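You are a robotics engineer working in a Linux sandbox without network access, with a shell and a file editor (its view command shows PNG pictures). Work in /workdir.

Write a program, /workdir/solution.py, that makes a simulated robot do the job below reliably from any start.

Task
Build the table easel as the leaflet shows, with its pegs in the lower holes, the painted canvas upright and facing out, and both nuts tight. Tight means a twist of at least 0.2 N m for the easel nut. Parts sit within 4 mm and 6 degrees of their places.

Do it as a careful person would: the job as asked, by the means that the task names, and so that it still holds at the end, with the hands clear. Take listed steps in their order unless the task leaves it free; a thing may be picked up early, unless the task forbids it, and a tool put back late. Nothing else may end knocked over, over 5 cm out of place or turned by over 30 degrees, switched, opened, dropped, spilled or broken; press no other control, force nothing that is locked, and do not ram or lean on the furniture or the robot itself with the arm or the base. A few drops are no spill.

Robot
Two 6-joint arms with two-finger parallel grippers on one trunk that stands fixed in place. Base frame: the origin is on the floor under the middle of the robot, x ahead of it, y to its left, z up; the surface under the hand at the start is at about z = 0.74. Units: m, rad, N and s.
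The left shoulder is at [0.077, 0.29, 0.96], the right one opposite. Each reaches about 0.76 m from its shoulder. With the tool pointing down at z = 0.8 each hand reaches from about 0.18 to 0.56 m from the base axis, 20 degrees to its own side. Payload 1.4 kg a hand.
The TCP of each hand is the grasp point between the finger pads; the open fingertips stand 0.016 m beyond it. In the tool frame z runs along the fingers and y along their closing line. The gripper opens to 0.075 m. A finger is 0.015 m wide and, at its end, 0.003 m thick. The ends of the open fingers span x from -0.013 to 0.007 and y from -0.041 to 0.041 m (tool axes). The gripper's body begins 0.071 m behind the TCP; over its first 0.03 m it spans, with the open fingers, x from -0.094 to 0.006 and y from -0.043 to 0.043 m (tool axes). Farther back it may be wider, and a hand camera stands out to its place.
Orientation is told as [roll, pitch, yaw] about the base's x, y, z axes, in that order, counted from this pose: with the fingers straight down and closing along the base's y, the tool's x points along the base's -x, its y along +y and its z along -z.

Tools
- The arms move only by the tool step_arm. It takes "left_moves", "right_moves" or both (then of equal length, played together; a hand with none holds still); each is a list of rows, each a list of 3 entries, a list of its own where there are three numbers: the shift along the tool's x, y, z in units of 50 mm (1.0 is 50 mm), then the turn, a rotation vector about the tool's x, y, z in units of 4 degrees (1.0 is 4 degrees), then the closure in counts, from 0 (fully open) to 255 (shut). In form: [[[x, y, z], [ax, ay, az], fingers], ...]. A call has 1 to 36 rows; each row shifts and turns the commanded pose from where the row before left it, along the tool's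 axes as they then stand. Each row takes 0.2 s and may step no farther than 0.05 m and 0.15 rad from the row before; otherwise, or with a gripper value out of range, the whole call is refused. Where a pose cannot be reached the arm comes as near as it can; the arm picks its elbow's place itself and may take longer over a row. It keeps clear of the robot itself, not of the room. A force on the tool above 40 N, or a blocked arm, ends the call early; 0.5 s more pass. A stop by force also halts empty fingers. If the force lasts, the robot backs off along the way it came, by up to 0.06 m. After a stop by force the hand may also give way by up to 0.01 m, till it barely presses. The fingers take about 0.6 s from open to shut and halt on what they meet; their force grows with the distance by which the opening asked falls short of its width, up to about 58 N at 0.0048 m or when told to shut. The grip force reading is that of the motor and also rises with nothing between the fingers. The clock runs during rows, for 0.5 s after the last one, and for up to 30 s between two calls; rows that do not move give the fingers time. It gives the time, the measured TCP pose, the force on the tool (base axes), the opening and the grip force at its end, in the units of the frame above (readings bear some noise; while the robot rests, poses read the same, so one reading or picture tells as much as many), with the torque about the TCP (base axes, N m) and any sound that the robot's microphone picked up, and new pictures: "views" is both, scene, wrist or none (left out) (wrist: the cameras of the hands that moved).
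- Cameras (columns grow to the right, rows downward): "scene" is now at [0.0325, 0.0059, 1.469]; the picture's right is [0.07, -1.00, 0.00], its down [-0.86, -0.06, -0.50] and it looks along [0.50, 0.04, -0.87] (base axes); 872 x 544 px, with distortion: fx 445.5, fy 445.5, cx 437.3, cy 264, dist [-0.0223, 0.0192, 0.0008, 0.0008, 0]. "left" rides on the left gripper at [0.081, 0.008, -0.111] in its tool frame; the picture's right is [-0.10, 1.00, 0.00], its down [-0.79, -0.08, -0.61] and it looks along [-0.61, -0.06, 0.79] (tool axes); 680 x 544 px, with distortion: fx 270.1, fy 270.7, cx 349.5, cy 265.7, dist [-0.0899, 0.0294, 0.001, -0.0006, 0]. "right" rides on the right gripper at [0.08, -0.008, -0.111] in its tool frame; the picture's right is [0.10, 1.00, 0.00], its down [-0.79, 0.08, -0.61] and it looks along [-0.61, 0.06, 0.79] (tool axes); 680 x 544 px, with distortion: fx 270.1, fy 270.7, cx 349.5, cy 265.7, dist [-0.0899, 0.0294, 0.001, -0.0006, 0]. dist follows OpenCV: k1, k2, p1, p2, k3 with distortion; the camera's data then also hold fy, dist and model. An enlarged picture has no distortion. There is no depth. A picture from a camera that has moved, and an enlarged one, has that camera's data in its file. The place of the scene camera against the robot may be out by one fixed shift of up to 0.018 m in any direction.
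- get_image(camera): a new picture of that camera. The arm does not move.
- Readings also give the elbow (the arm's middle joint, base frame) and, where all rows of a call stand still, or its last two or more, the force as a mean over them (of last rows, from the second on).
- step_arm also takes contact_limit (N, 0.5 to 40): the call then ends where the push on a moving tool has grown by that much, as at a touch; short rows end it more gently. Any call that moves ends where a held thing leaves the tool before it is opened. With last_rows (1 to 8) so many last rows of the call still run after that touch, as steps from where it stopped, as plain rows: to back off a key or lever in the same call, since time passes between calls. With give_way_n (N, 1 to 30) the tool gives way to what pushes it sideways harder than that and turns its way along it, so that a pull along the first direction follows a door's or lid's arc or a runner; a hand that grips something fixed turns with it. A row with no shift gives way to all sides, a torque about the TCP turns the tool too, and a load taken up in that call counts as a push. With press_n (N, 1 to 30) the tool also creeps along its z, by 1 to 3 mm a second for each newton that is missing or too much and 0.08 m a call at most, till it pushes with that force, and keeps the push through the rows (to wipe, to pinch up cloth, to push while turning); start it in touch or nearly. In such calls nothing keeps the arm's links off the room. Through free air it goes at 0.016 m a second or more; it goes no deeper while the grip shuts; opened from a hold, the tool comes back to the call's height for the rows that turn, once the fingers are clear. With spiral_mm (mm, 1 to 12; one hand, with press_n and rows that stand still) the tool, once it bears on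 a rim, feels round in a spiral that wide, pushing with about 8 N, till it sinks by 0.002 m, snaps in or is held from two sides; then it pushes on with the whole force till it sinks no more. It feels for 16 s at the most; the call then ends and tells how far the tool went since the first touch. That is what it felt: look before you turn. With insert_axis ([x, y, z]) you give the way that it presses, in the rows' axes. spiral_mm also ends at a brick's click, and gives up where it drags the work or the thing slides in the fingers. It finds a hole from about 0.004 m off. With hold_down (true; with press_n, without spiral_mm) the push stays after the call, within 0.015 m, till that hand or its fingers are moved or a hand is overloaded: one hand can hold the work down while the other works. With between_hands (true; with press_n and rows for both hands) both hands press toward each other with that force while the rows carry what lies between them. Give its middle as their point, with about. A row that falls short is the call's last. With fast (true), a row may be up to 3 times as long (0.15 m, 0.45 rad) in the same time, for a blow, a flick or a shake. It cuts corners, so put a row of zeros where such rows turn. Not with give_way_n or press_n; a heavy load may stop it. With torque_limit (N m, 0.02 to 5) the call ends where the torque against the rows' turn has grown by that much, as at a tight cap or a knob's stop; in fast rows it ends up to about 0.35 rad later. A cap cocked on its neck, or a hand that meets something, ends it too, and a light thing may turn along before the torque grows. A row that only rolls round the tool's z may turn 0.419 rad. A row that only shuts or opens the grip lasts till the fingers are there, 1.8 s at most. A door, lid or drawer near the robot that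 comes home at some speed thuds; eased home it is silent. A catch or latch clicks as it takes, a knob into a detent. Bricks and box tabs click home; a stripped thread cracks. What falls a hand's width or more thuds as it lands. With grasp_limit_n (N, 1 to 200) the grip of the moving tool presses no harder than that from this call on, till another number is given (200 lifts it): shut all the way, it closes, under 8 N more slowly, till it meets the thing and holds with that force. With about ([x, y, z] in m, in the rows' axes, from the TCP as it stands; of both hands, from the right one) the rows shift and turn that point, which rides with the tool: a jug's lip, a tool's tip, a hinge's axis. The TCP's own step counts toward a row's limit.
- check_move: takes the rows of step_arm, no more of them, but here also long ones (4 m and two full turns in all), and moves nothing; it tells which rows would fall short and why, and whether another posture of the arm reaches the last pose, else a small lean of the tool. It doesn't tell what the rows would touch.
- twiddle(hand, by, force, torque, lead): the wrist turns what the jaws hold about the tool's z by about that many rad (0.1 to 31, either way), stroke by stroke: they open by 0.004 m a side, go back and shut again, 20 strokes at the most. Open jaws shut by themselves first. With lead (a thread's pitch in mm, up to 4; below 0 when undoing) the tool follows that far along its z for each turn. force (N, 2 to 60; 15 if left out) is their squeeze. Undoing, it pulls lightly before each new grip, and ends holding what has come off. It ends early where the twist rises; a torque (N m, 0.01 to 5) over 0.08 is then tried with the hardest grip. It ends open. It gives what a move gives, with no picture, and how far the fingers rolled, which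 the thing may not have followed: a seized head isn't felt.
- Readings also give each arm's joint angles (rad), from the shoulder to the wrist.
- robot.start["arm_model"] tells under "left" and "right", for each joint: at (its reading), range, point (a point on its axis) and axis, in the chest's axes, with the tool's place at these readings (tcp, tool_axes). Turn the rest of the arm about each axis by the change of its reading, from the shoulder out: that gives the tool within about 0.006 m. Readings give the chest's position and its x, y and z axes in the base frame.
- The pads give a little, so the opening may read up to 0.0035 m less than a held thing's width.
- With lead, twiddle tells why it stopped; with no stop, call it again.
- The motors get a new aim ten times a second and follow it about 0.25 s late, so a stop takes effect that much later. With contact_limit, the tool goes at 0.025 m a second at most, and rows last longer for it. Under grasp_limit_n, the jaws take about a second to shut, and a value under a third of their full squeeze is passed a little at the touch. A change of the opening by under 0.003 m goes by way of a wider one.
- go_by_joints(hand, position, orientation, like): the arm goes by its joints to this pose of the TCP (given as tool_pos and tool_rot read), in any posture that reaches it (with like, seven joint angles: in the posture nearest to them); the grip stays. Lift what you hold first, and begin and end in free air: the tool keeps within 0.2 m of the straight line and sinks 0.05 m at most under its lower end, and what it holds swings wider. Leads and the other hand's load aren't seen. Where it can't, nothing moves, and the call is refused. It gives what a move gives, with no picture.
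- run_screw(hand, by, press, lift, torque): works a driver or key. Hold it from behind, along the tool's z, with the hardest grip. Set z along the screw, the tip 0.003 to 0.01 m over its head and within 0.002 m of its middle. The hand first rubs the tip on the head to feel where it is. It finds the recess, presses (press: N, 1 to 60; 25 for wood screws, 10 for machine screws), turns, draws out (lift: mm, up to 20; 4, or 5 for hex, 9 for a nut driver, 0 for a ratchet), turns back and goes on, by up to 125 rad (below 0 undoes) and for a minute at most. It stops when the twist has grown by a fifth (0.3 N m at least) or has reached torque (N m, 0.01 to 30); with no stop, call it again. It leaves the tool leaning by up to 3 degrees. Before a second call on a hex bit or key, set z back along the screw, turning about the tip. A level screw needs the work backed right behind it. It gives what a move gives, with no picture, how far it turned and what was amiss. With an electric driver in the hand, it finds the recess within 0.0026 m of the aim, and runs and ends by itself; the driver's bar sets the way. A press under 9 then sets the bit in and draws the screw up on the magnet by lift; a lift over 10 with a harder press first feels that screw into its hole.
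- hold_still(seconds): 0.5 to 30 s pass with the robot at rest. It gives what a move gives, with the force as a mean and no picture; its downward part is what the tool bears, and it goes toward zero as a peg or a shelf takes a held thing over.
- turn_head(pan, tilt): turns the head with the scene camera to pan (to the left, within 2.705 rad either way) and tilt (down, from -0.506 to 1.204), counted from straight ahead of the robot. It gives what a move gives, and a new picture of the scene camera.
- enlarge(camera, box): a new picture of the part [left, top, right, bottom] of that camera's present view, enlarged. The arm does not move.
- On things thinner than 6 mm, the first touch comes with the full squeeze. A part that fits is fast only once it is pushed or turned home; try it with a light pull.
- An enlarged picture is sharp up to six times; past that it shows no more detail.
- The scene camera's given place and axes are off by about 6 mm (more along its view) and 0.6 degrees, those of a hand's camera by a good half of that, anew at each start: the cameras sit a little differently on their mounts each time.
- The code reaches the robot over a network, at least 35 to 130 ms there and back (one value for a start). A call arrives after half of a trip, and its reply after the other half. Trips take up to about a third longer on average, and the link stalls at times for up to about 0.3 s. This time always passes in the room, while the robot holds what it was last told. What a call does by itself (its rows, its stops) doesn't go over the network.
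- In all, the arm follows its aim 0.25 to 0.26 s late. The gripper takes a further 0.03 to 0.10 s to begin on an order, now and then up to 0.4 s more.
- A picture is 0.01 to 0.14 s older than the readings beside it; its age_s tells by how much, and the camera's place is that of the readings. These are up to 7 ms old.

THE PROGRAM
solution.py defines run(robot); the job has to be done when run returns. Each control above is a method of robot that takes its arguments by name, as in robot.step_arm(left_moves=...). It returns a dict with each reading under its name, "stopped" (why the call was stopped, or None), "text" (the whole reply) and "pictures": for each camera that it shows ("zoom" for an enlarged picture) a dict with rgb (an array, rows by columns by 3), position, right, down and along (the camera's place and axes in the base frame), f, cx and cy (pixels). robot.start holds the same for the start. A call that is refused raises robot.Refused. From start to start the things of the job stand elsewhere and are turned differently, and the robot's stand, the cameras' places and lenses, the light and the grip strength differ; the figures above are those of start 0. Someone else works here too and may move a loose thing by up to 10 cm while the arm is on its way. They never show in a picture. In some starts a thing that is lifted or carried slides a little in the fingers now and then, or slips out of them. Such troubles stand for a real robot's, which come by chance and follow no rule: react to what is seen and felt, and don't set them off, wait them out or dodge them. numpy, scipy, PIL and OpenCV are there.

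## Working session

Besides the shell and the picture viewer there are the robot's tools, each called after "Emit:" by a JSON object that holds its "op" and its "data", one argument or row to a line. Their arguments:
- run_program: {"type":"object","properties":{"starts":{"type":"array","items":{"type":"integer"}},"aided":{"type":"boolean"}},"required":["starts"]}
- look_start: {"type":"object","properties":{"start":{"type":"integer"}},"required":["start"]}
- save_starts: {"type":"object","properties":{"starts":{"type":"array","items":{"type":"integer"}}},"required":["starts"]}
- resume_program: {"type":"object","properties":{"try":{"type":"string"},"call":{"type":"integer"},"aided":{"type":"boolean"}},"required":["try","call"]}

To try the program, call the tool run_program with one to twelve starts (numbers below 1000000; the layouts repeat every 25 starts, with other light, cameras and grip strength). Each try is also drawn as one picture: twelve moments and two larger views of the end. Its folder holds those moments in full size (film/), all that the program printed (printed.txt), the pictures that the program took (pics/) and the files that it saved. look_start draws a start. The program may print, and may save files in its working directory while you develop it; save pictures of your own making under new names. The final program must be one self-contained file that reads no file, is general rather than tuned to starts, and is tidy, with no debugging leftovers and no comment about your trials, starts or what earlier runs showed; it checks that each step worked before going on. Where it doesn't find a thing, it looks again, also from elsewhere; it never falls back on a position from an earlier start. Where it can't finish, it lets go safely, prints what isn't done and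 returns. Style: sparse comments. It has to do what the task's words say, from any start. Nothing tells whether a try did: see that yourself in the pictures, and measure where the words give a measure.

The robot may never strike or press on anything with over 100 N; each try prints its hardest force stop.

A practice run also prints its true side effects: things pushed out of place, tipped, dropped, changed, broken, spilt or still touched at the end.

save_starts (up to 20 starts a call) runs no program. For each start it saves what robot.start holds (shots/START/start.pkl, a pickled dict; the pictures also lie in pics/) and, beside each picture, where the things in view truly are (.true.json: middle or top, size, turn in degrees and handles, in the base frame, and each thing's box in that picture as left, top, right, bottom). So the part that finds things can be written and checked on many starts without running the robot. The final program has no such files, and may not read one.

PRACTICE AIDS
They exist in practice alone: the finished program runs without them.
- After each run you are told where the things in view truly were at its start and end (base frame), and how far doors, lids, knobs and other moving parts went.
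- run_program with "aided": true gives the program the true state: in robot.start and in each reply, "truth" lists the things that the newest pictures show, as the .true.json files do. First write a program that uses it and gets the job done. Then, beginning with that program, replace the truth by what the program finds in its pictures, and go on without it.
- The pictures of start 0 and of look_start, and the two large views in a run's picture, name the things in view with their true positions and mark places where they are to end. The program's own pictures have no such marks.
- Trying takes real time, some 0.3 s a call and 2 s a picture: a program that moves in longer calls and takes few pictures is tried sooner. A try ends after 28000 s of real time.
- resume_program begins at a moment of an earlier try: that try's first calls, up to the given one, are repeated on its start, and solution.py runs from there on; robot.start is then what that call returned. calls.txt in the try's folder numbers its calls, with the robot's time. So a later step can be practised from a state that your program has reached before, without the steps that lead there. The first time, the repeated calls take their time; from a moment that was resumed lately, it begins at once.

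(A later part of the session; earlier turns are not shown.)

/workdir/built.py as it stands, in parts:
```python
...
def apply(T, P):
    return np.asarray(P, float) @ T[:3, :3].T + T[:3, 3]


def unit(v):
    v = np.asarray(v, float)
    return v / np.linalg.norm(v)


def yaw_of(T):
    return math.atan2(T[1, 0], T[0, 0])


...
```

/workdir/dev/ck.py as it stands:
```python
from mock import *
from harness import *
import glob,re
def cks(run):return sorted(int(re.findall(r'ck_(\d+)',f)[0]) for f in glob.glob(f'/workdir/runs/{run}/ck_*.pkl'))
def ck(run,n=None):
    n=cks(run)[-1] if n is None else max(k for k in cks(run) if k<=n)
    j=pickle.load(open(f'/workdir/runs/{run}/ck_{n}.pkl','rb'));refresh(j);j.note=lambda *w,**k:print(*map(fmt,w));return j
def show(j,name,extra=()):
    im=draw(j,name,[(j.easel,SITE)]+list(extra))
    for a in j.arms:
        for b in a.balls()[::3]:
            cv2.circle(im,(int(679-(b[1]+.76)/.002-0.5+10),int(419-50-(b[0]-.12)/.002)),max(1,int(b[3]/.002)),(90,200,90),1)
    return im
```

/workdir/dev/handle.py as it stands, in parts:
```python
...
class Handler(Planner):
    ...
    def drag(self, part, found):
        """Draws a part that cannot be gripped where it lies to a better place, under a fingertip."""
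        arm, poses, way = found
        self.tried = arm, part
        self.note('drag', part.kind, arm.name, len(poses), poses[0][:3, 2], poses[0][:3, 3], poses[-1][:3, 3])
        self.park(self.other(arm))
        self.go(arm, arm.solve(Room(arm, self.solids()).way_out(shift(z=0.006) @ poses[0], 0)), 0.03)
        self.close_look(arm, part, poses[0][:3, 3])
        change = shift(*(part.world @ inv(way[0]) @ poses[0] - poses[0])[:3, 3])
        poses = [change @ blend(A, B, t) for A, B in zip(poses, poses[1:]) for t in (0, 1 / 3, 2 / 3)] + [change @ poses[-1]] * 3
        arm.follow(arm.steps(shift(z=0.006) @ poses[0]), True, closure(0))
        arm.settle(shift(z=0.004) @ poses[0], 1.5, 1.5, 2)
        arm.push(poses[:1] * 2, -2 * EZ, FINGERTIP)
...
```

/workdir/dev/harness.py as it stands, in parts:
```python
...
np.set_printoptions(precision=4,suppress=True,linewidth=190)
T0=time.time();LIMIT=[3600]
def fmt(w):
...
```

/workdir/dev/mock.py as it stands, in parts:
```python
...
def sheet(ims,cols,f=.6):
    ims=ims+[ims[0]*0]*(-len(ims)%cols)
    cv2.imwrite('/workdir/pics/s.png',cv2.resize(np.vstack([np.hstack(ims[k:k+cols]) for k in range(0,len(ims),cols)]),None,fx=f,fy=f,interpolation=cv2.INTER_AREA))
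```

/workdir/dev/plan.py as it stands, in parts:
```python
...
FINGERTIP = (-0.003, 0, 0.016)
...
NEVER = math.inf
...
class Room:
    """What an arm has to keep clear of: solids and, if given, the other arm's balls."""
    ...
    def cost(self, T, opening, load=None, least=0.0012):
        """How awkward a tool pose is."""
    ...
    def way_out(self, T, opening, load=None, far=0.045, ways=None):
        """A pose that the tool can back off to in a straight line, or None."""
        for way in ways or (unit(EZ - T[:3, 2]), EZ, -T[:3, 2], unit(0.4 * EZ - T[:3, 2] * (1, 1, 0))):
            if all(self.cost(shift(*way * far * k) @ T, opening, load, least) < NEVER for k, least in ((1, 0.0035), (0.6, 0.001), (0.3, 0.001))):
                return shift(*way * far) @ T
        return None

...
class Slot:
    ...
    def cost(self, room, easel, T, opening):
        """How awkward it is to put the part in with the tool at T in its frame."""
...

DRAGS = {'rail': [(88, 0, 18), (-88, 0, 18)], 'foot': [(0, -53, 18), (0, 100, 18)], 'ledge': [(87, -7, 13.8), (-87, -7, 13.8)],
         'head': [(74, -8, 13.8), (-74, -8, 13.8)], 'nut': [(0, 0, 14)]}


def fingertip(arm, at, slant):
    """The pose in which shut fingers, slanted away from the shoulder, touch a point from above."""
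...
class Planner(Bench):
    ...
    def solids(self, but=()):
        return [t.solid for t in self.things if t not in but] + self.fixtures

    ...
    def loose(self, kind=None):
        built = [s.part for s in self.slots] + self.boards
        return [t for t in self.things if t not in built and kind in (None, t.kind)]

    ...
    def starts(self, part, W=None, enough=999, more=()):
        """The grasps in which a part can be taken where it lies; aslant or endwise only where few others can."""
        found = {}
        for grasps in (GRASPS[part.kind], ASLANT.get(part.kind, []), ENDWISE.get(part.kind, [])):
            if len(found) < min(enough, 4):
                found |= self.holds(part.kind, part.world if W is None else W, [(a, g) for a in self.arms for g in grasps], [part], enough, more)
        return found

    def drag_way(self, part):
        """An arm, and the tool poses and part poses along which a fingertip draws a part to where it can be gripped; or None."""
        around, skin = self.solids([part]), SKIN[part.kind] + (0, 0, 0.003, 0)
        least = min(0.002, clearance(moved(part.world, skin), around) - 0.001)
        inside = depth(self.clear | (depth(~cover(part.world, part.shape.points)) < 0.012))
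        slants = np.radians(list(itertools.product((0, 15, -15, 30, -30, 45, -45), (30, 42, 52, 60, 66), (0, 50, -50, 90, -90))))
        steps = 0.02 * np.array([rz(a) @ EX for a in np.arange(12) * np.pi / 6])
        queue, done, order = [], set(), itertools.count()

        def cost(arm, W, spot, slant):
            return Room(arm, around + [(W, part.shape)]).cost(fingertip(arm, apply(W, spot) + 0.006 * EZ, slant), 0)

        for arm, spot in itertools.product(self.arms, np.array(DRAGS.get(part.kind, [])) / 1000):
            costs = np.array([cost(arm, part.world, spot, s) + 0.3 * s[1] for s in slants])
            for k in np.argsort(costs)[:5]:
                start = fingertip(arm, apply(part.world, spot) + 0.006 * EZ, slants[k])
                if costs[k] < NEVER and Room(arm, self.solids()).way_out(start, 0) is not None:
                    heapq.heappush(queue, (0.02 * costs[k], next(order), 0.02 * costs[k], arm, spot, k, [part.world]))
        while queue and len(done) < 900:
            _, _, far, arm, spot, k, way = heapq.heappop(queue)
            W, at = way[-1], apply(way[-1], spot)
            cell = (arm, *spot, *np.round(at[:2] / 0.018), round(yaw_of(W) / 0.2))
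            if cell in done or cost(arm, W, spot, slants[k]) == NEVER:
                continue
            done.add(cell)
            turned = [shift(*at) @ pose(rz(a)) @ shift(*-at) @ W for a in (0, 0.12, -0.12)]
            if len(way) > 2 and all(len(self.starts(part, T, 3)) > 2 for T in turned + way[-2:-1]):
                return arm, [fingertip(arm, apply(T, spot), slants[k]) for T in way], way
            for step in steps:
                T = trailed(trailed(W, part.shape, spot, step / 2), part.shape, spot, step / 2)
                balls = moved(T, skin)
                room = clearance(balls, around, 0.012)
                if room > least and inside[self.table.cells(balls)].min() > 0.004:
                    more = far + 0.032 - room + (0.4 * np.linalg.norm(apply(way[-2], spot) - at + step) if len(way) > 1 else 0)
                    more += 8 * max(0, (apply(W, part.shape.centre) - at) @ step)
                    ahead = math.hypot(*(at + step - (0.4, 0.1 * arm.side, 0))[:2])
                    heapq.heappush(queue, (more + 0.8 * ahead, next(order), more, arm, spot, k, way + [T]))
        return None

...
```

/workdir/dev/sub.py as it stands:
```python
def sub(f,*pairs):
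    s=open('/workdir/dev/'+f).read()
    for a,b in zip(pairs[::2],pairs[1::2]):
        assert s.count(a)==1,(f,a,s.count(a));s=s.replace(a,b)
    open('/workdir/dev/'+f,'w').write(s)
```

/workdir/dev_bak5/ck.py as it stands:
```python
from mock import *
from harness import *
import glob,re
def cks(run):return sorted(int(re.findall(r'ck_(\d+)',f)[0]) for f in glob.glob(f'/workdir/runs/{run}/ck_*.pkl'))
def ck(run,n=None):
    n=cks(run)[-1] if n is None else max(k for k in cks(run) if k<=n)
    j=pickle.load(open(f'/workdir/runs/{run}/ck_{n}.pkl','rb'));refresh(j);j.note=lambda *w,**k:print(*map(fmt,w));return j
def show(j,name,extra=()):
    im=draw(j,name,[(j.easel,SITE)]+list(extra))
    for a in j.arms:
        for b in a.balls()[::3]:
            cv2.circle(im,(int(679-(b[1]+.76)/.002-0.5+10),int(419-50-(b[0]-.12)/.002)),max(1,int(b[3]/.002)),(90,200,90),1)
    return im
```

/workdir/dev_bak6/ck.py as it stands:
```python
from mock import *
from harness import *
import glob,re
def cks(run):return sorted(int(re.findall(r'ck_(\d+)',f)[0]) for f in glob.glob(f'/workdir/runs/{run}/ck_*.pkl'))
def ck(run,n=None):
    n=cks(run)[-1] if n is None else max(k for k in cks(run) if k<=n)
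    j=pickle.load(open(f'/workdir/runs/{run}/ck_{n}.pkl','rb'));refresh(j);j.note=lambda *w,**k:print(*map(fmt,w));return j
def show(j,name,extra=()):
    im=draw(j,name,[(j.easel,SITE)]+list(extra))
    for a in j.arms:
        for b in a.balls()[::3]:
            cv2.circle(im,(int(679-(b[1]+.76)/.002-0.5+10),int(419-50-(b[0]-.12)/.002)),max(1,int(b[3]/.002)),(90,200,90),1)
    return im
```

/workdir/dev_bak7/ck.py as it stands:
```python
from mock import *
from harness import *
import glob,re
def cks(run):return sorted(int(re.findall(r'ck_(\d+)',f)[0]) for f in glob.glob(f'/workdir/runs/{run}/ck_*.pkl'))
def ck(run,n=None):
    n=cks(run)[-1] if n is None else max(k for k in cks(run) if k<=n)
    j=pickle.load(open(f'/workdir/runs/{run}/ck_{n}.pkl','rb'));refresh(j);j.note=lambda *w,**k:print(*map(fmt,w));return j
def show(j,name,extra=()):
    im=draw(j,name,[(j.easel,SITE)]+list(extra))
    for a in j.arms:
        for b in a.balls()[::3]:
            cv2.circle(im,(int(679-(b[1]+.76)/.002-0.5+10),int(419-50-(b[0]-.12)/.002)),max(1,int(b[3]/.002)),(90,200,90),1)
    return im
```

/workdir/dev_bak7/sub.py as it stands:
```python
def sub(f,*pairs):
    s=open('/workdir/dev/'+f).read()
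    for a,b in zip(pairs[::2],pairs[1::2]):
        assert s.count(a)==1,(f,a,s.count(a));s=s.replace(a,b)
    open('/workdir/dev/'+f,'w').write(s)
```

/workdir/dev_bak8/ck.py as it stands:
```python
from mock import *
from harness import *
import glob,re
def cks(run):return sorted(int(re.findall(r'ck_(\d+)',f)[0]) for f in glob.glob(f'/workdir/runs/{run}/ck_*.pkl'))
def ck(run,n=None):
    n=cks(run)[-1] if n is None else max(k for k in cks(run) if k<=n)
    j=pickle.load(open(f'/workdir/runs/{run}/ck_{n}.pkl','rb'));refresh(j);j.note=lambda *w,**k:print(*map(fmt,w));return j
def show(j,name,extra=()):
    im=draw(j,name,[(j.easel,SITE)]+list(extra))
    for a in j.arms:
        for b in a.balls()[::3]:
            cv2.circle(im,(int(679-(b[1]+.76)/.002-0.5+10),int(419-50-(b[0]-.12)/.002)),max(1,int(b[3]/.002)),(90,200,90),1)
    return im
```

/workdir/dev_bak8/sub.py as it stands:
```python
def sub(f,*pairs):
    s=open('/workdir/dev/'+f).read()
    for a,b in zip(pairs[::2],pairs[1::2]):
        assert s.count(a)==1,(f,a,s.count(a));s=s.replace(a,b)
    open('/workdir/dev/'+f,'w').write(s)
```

```bash
cd /workdir/dev; export OMP_NUM_THREADS=1 OPENBLAS_NUM_THREADS=1; python - <<'E'
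from sub import sub
sub('plan.py',"""DRAGS = {'rail': [(88, 0, 18), (-88, 0, 18)], 'foot': [(0, -53, 18), (0, 100, 18)], 'ledge': [(87, -7, 13.8), (-87, -7, 13.8)],
         'head': [(74, -8, 13.8), (-74, -8, 13.8)], 'nut': [(0, 0, 14)]}
""","""# Spots to draw a part by, and from each the ways to a fingertip that hooks over an edge or rests on the top.
DRAGS = {'rail': ([(x, 0, 18) for x in (-88, -30, 0, 30, 88)], [(0, 0, 0), (0, 24, 0), (0, -24, 0)]),
         'foot': ([(0, y, 18) for y in (-53, 35, 100)], [(0, 0, 0), (24, 0, 0), (-24, 0, 0)]),
         'ledge': ([(x, -7, 13.8) for x in (-87, 0, 87)], [(0, 0, 0), (0, 28, 0), (0, -30, 7)]),
         'head': ([(x, -8, 13.8) for x in (-74, 0, 74)], [(0, 0, 0), (0, 30, 0), (0, -30, 0)]),
         'nut': ([(0, 0, 14)], [(0, 0, 0)])}
""",
"""        for arm, spot in itertools.product(self.arms, np.array(DRAGS.get(part.kind, [])) / 1000):
            costs = np.array([cost(arm, part.world, spot, s) + 0.3 * s[1] for s in slants])
            for k in np.argsort(costs)[:5]:
                start = fingertip(arm, apply(part.world, spot) + 0.006 * EZ, slants[k])
                if costs[k] < NEVER and Room(arm, self.solids()).way_out(start, 0) is not None:
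                    heapq.heappush(queue, (0.02 * costs[k], next(order), 0.02 * costs[k], arm, spot, k, [part.world]))
        while queue and len(done) < 900:
            _, _, far, arm, spot, k, way = heapq.heappop(queue)
            W, at = way[-1], apply(way[-1], spot)
            cell = (arm, *spot, *np.round(at[:2] / 0.018), round(yaw_of(W) / 0.2))
            if cell in done or cost(arm, W, spot, slants[k]) == NEVER:
""","""        def against(W, hook, way):
            return -(W[:3, :3] @ hook) @ unit(way) >= 0.4 * np.linalg.norm(hook)

        for arm, spot, hook in itertools.product(self.arms, *(np.array(v) / 1000 for v in DRAGS.get(part.kind, ([], [])))):
            at = apply(part.world, spot + hook)
            if not against(part.world, hook, np.array([0.06, 0.3 * arm.side, at[2]]) - at):
                continue
            costs = np.array([cost(arm, part.world, spot + hook, s) + 0.3 * s[1] for s in slants])
            for k in np.argsort(costs)[:5]:
                if costs[k] < NEVER and Room(arm, self.solids()).way_out(fingertip(arm, at + 0.006 * EZ, slants[k]), 0) is not None:
                    far = 0.02 * costs[k] + 0.3 * (not hook.any()) + 0.1 * self.failures[arm, part, hook.any()]
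                    heapq.heappush(queue, (far, next(order), far, arm, spot, hook, k, [part.world]))
        while queue and len(done) < 1300:
            _, _, far, arm, spot, hook, k, way = heapq.heappop(queue)
            W, at = way[-1], apply(way[-1], spot)
            cell = (arm, *spot + hook, *np.round(at[:2] / 0.018), round(yaw_of(W) / 0.2))
            if cell in done or cost(arm, W, spot + hook, slants[k]) == NEVER:
""".replace(" + 0.1 * self.failures[arm, part, hook.any()]",""),
"return arm, [fingertip(arm, apply(T, spot), slants[k]) for T in way], way\n            for step in steps:\n",
"return arm, [fingertip(arm, apply(T, spot + hook), slants[k]) for T in way], way\n            for step in (s for s in steps if against(W, hook, s)):\n",
"more, arm, spot, k, way + [T]))","more, arm, spot, hook, k, way + [T]))")
E
grep -n "drag \|aside" ../runs/042_start106/log.txt | grep -v MARK | cut -c1-150| head -8; cat > t2.py <<'E'
from ck import *
import sys
ims=[]
for run,n,kind in eval(sys.argv[1]):
    j=ck(run,n);p=j.loose(kind)[0];t=time.time();f=j.drag_way(p);print(run,p.middle,yaw_of(p.world),'%.0fs'%(time.time()-t))
    if f:
        a,P,way=f;print(a.name,len(P),apply(inv(p.world)@P[0],FINGERTIP)*1e3,P[0][2,:3],P[-1][:3,3],yaw_of(way[-1]))
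        ims.append(show(j,run,[(W,p.shape) for W in way[1::2]+way[-1:]]))
sheet(ims,2,.8)
E
timeout 100 python t2.py "[('042_start110',110,'rail'),('042_start106',110,'head'),('042_start113',60,'ledge'),('042_start117',70,'foot')]"
```

```text
5:32 74s aside ledge right 3.903 0 [ 0.5079 -0.3361  0.746 ] -0.8082
12:58 119s drag head left 18 [ 0.4648 -0.1843 -0.866 ] [0.6783 0.2271 0.7795] [0.5597 0.4565 0.7795]
16:96 184s drag head left 18 [ 0.4941  0.0765 -0.866 ] [0.6829 0.2333 0.7798] [0.5654 0.4501 0.7798]
20:130 244s drag head left 17 [ 0.4934  0.0808 -0.866 ] [0.6824 0.2389 0.7756] [0.5877 0.4801 0.7756]
32:190 341s aside foot right 3.889 0 [ 0.4939 -0.1018  0.74  ] 1.578
205:671 1104s drag head left 11 [ 0.7078 -0.3464 -0.6157] [0.723  0.1703 0.7685] [0.7774 0.3423 0.7685]
210:704 1167s drag head left 3 [ 0.5857  0.3236 -0.7431] [0.6973 0.4583 0.7748] [0.6626 0.4384 0.7748]
214:732 1208s drag head left 3 [ 0.5862  0.3227 -0.7431] [0.6933 0.4563 0.7742] [0.6586 0.4364 0.7742]
042_start110 [ 0.7593 -0.1284  0.7494] 1.5085672345611731 2s
right 11 [82.7927 -2.9876 20.3505] [-0.      0.9135 -0.4067] [0.6034 0.0399 0.7673] 2.189077416983163
042_start106 [0.6994 0.1583 0.7548] 1.7419349719579222 4s
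left 18 [ 79.5543 -10.0137  15.2807] [-0.    -0.5   -0.866] [0.5654 0.4501 0.7798] 2.3259734622410244
042_start113 [0.6713 0.4845 0.7509] 1.4833469484116204 9s
042_start117 [0.6812 0.1494 0.7661] 0.7060072601470181 1s
left 3 [ 29.6124 102.1299  19.0305] [-0.    -0.5   -0.866] [0.6061 0.2103 0.7728] 0.9249685940472342
```

```bash
cd /workdir/dev; export OMP_NUM_THREADS=1 OPENBLAS_NUM_THREADS=1; grep -n "drag " ../runs/042_start113/log.txt | cut -c1-100; cat > t3.py <<'E'
from ck import *
for run,n,kind in [('042_start110',110,'rail'),('042_start106',58,'head')]:
    j=ck(run,n);part=j.loose(kind)[0];around=j.solids([part])
    slants=np.radians(list(itertools.product((0,15,-15,30,-30),(30,42,52,60,66,72),(0,50,-50,90,-90))))
    for arm,spot,hook in itertools.product(j.arms,*(np.array(v)/1000 for v in DRAGS[kind])):
        ok=[np.degrees(s).round().astype(int).tolist() for s in slants if Room(arm,around+[(part.world,part.shape)]).cost(fingertip(arm,apply(part.world,spot+hook)+.006*EZ,s),0)<NEVER]
        if ok:print(arm.name,spot*1e3,hook*1e3,len(ok),ok[:3],'roll0',sum(o[2]==0 for o in ok))
sheet([show(ck(r,n),r) for r,n in(('042_start110',110),('042_start106',58))],2,.9)
E
timeout 100 python t3.py
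```

```text
19:77 152s drag ledge left 14 [ 0.6125  0.2694 -0.7431] [0.6701 0.5656 0.768 ] [0.7534 0.3811 0.768 
23:110 203s drag ledge left 7 [ 0.6669 -0.055  -0.7431] [0.7185 0.2483 0.7667] [0.6635 0.3167 0.7667
left [88.  0. 18.] [ 0. 24.  0.] 8 [[0, 72, 90], [0, 72, -90], [15, 66, 90]] roll0 0
right [ 0.  0. 18.] [0. 0. 0.] 1 [[-15, 66, 90]] roll0 0
right [ 0.  0. 18.] [ 0. 24.  0.] 5 [[0, 60, 90], [0, 66, 90], [-15, 52, 90]] roll0 0
right [30.  0. 18.] [ 0. 24.  0.] 5 [[0, 66, 90], [-15, 60, 50], [-15, 60, 90]] roll0 0
right [88.  0. 18.] [0. 0. 0.] 1 [[-15, 66, -90]] roll0 0
right [88.  0. 18.] [ 0. 24.  0.] 9 [[-15, 52, -90], [-15, 60, -50], [-15, 60, -90]] roll0 0
left [-74.   -8.   13.8] [0. 0. 0.] 47 [[0, 52, 0], [0, 52, 50], [0, 52, -50]] roll0 1
left [-74.   -8.   13.8] [ 0. 30.  0.] 78 [[0, 42, 90], [0, 42, -90], [0, 52, 0]] roll0 8
left [-74.   -8.   13.8] [  0. -30.   0.] 17 [[0, 52, 90], [0, 52, -90], [0, 60, 50]] roll0 0
left [ 0.  -8.  13.8] [0. 0. 0.] 76 [[0, 42, 0], [0, 42, 50], [0, 42, -50]] roll0 6
left [ 0.  -8.  13.8] [ 0. 30.  0.] 103 [[0, 30, 90], [0, 30, -90], [0, 42, 0]] roll0 12
left [ 0.  -8.  13.8] [  0. -30.   0.] 40 [[0, 42, 90], [0, 42, -90], [0, 52, 0]] roll0 3
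left [74.  -8.  13.8] [0. 0. 0.] 96 [[0, 30, 90], [0, 30, -90], [0, 42, 0]] roll0 10
left [74.  -8.  13.8] [ 0. 30.  0.] 121 [[0, 30, 0], [0, 30, 50], [0, 30, -50]] roll0 15
left [74.  -8.  13.8] [  0. -30.   0.] 68 [[0, 42, 0], [0, 42, 50], [0, 42, -50]] roll0 8
right [-74.   -8.   13.8] [ 0. 30.  0.] 11 [[0, 66, 90], [0, 72, 50], [0, 72, -50]] roll0 0
```

View /workdir/pics/s.png

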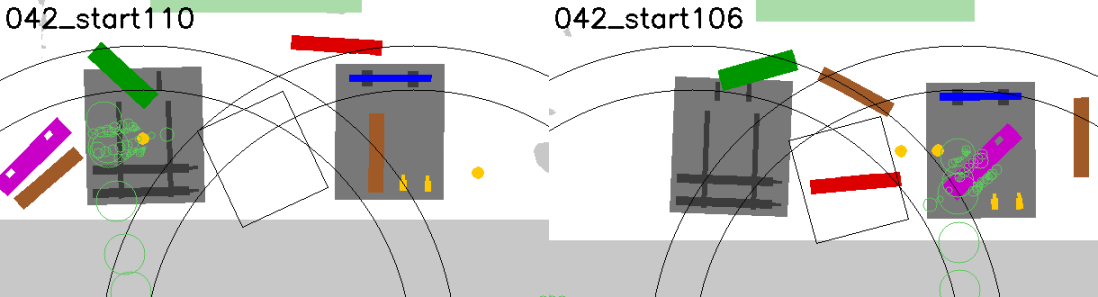

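```bash
cd /workdir/dev; export OMP_NUM_THREADS=1 OPENBLAS_NUM_THREADS=1; python - <<'E'
from sub import sub
sub('plan.py',"""            for k in np.argsort(costs)[:5]:
                if costs[k] < NEVER and Room(arm, self.solids()).way_out(fingertip(arm, at + 0.006 * EZ, slants[k]), 0) is not None:
                    far = 0.02 * costs[k] + 0.3 * (not hook.any())
""","""            rolled = costs + np.abs(np.abs(slants[:, 2]) - self.moves['drag'] % 2 * np.pi / 2)
            for k in {*np.argsort(costs)[:4], *np.argsort(rolled)[:3]}:
                if costs[k] < NEVER and Room(arm, self.solids()).way_out(fingertip(arm, at + 0.006 * EZ, slants[k]), 0) is not None:
                    far = 0.02 * rolled[k] + 0.3 * (not hook.any())
""",
'''draws a part to where it can be gripped; or None."""''','''draws a part to where it can be gripped; or None.

        The fingers' edge and their back take turns, in case one of them slips."""''')
sub('handle.py',"""        self.tried = arm, part
""","""        self.moves['drag'] += 1
""")
E
(timeout 100 python fake.py "[0]" >/tmp/f1.txt 2>&1 &) ;timeout 100 python t2.py "[('042_start106',58,'head'),('042_start113',77,'ledge'),('042_start113',110,'ledge'),('042_start117',70,'foot')]"; cat /tmp/f1.txt
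```

```text
042_start106 [0.7026 0.1556 0.7543] 1.8443389288677579 3s
left 18 [ 70.5443 -11.2819  18.7429] [-0.6691  0.     -0.7431] [0.5585 0.4555 0.7787] 2.319366594264744
042_start113 [0.6712 0.4845 0.7509] 1.483904237671945 3s
042_start113 [0.7546 0.3274 0.7506] 1.266701751265941 2s
left 6 [-87.5358 -41.9387  25.8247] [-0.788   0.     -0.6157] [0.6491 0.1975 0.7729] 0.9455125562203867
042_start117 [0.6812 0.1494 0.7661] 0.7060072601470181 1s
left 3 [26.5919 94.7371 21.0119] [-0.5    0.    -0.866] [0.6062 0.206  0.7733] 0.9249685940472342
```

View /workdir/pics/s.png

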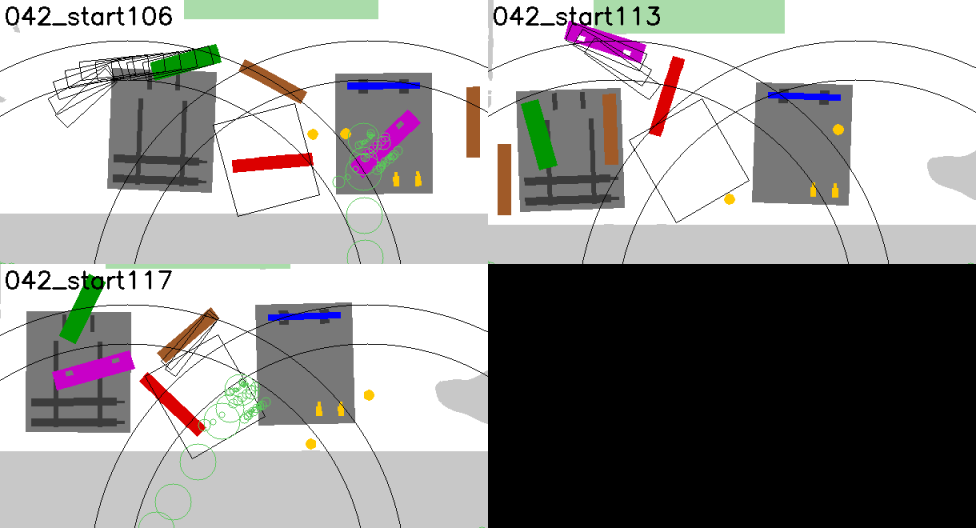

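```bash
cd /workdir/dev; export OMP_NUM_THREADS=1 OPENBLAS_NUM_THREADS=1; sed -i 's/len(done) < 1300/len(done) < 4000/' plan.py; cat >> t2.py <<'E'
print(len(j.starts(p)))
E
timeout 100 python t2.py "[('042_start113',77,'ledge')]"; cat /tmp/f1.txt
```

```text
042_start113 [0.6712 0.4845 0.7509] 1.483904237671945 3s
Traceback (most recent call last):
  File "/workdir/dev/t2.py", line 9, in <module>
    sheet(ims,2,.8)
    ~~~~~^^^^^^^^^^
  File "/workdir/dev/mock.py", line 42, in sheet
    ims=ims+[ims[0]*0]*(-len(ims)%cols)
             ~~~^^^
IndexError: list index out of range
```

```bash
cd /workdir/dev; export OMP_NUM_THREADS=1 OPENBLAS_NUM_THREADS=1; python - <<'E'
from sub import sub
sub('plan.py',"cell = (arm, *spot + hook, *np.round","cell = (arm, *spot + hook, *np.abs(slants[k, 1:]), *np.round","argsort(costs)[:4]","argsort(costs)[:5]")
E
timeout 100 python t2.py "[('042_start113',77,'ledge')]"; cat /tmp/f1.txt
```

```text
042_start113 [0.6712 0.4845 0.7509] 1.483904237671945 12s
left 6 [ 83.18   -11.6491  15.7101] [-0.      0.788  -0.6157] [0.7352 0.5381 0.7663] 1.0983538933160815
2
```

```bash
cd /workdir/dev; sed -i 's/LIMIT=\[3600\]/LIMIT=[3330]/' harness.py; sleep 20; cat /tmp/f1.txt; pgrep -af fake.py; export OMP_NUM_THREADS=1 OPENBLAS_NUM_THREADS=1; python build.py
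```

```text
0 OK 56s 0.43 0.11 25 as foot L 2.929|as ledge L 8.536|fetch canvas L 2.308|fetch nut R 3.078|twirl L|span 2.5|drag nut R 6|twirl L|span 3.3
twice [] unused []
unused def __len__
unused in __init__ {'rows'}
unused def lay_rail
unused in lay_foot {'slot'}
unused def lay_peg
unused in lay_canvas {'slot'}
unused def lay_nut
attr rgb
attr prior
attr force
3044 lines 153 wide
```

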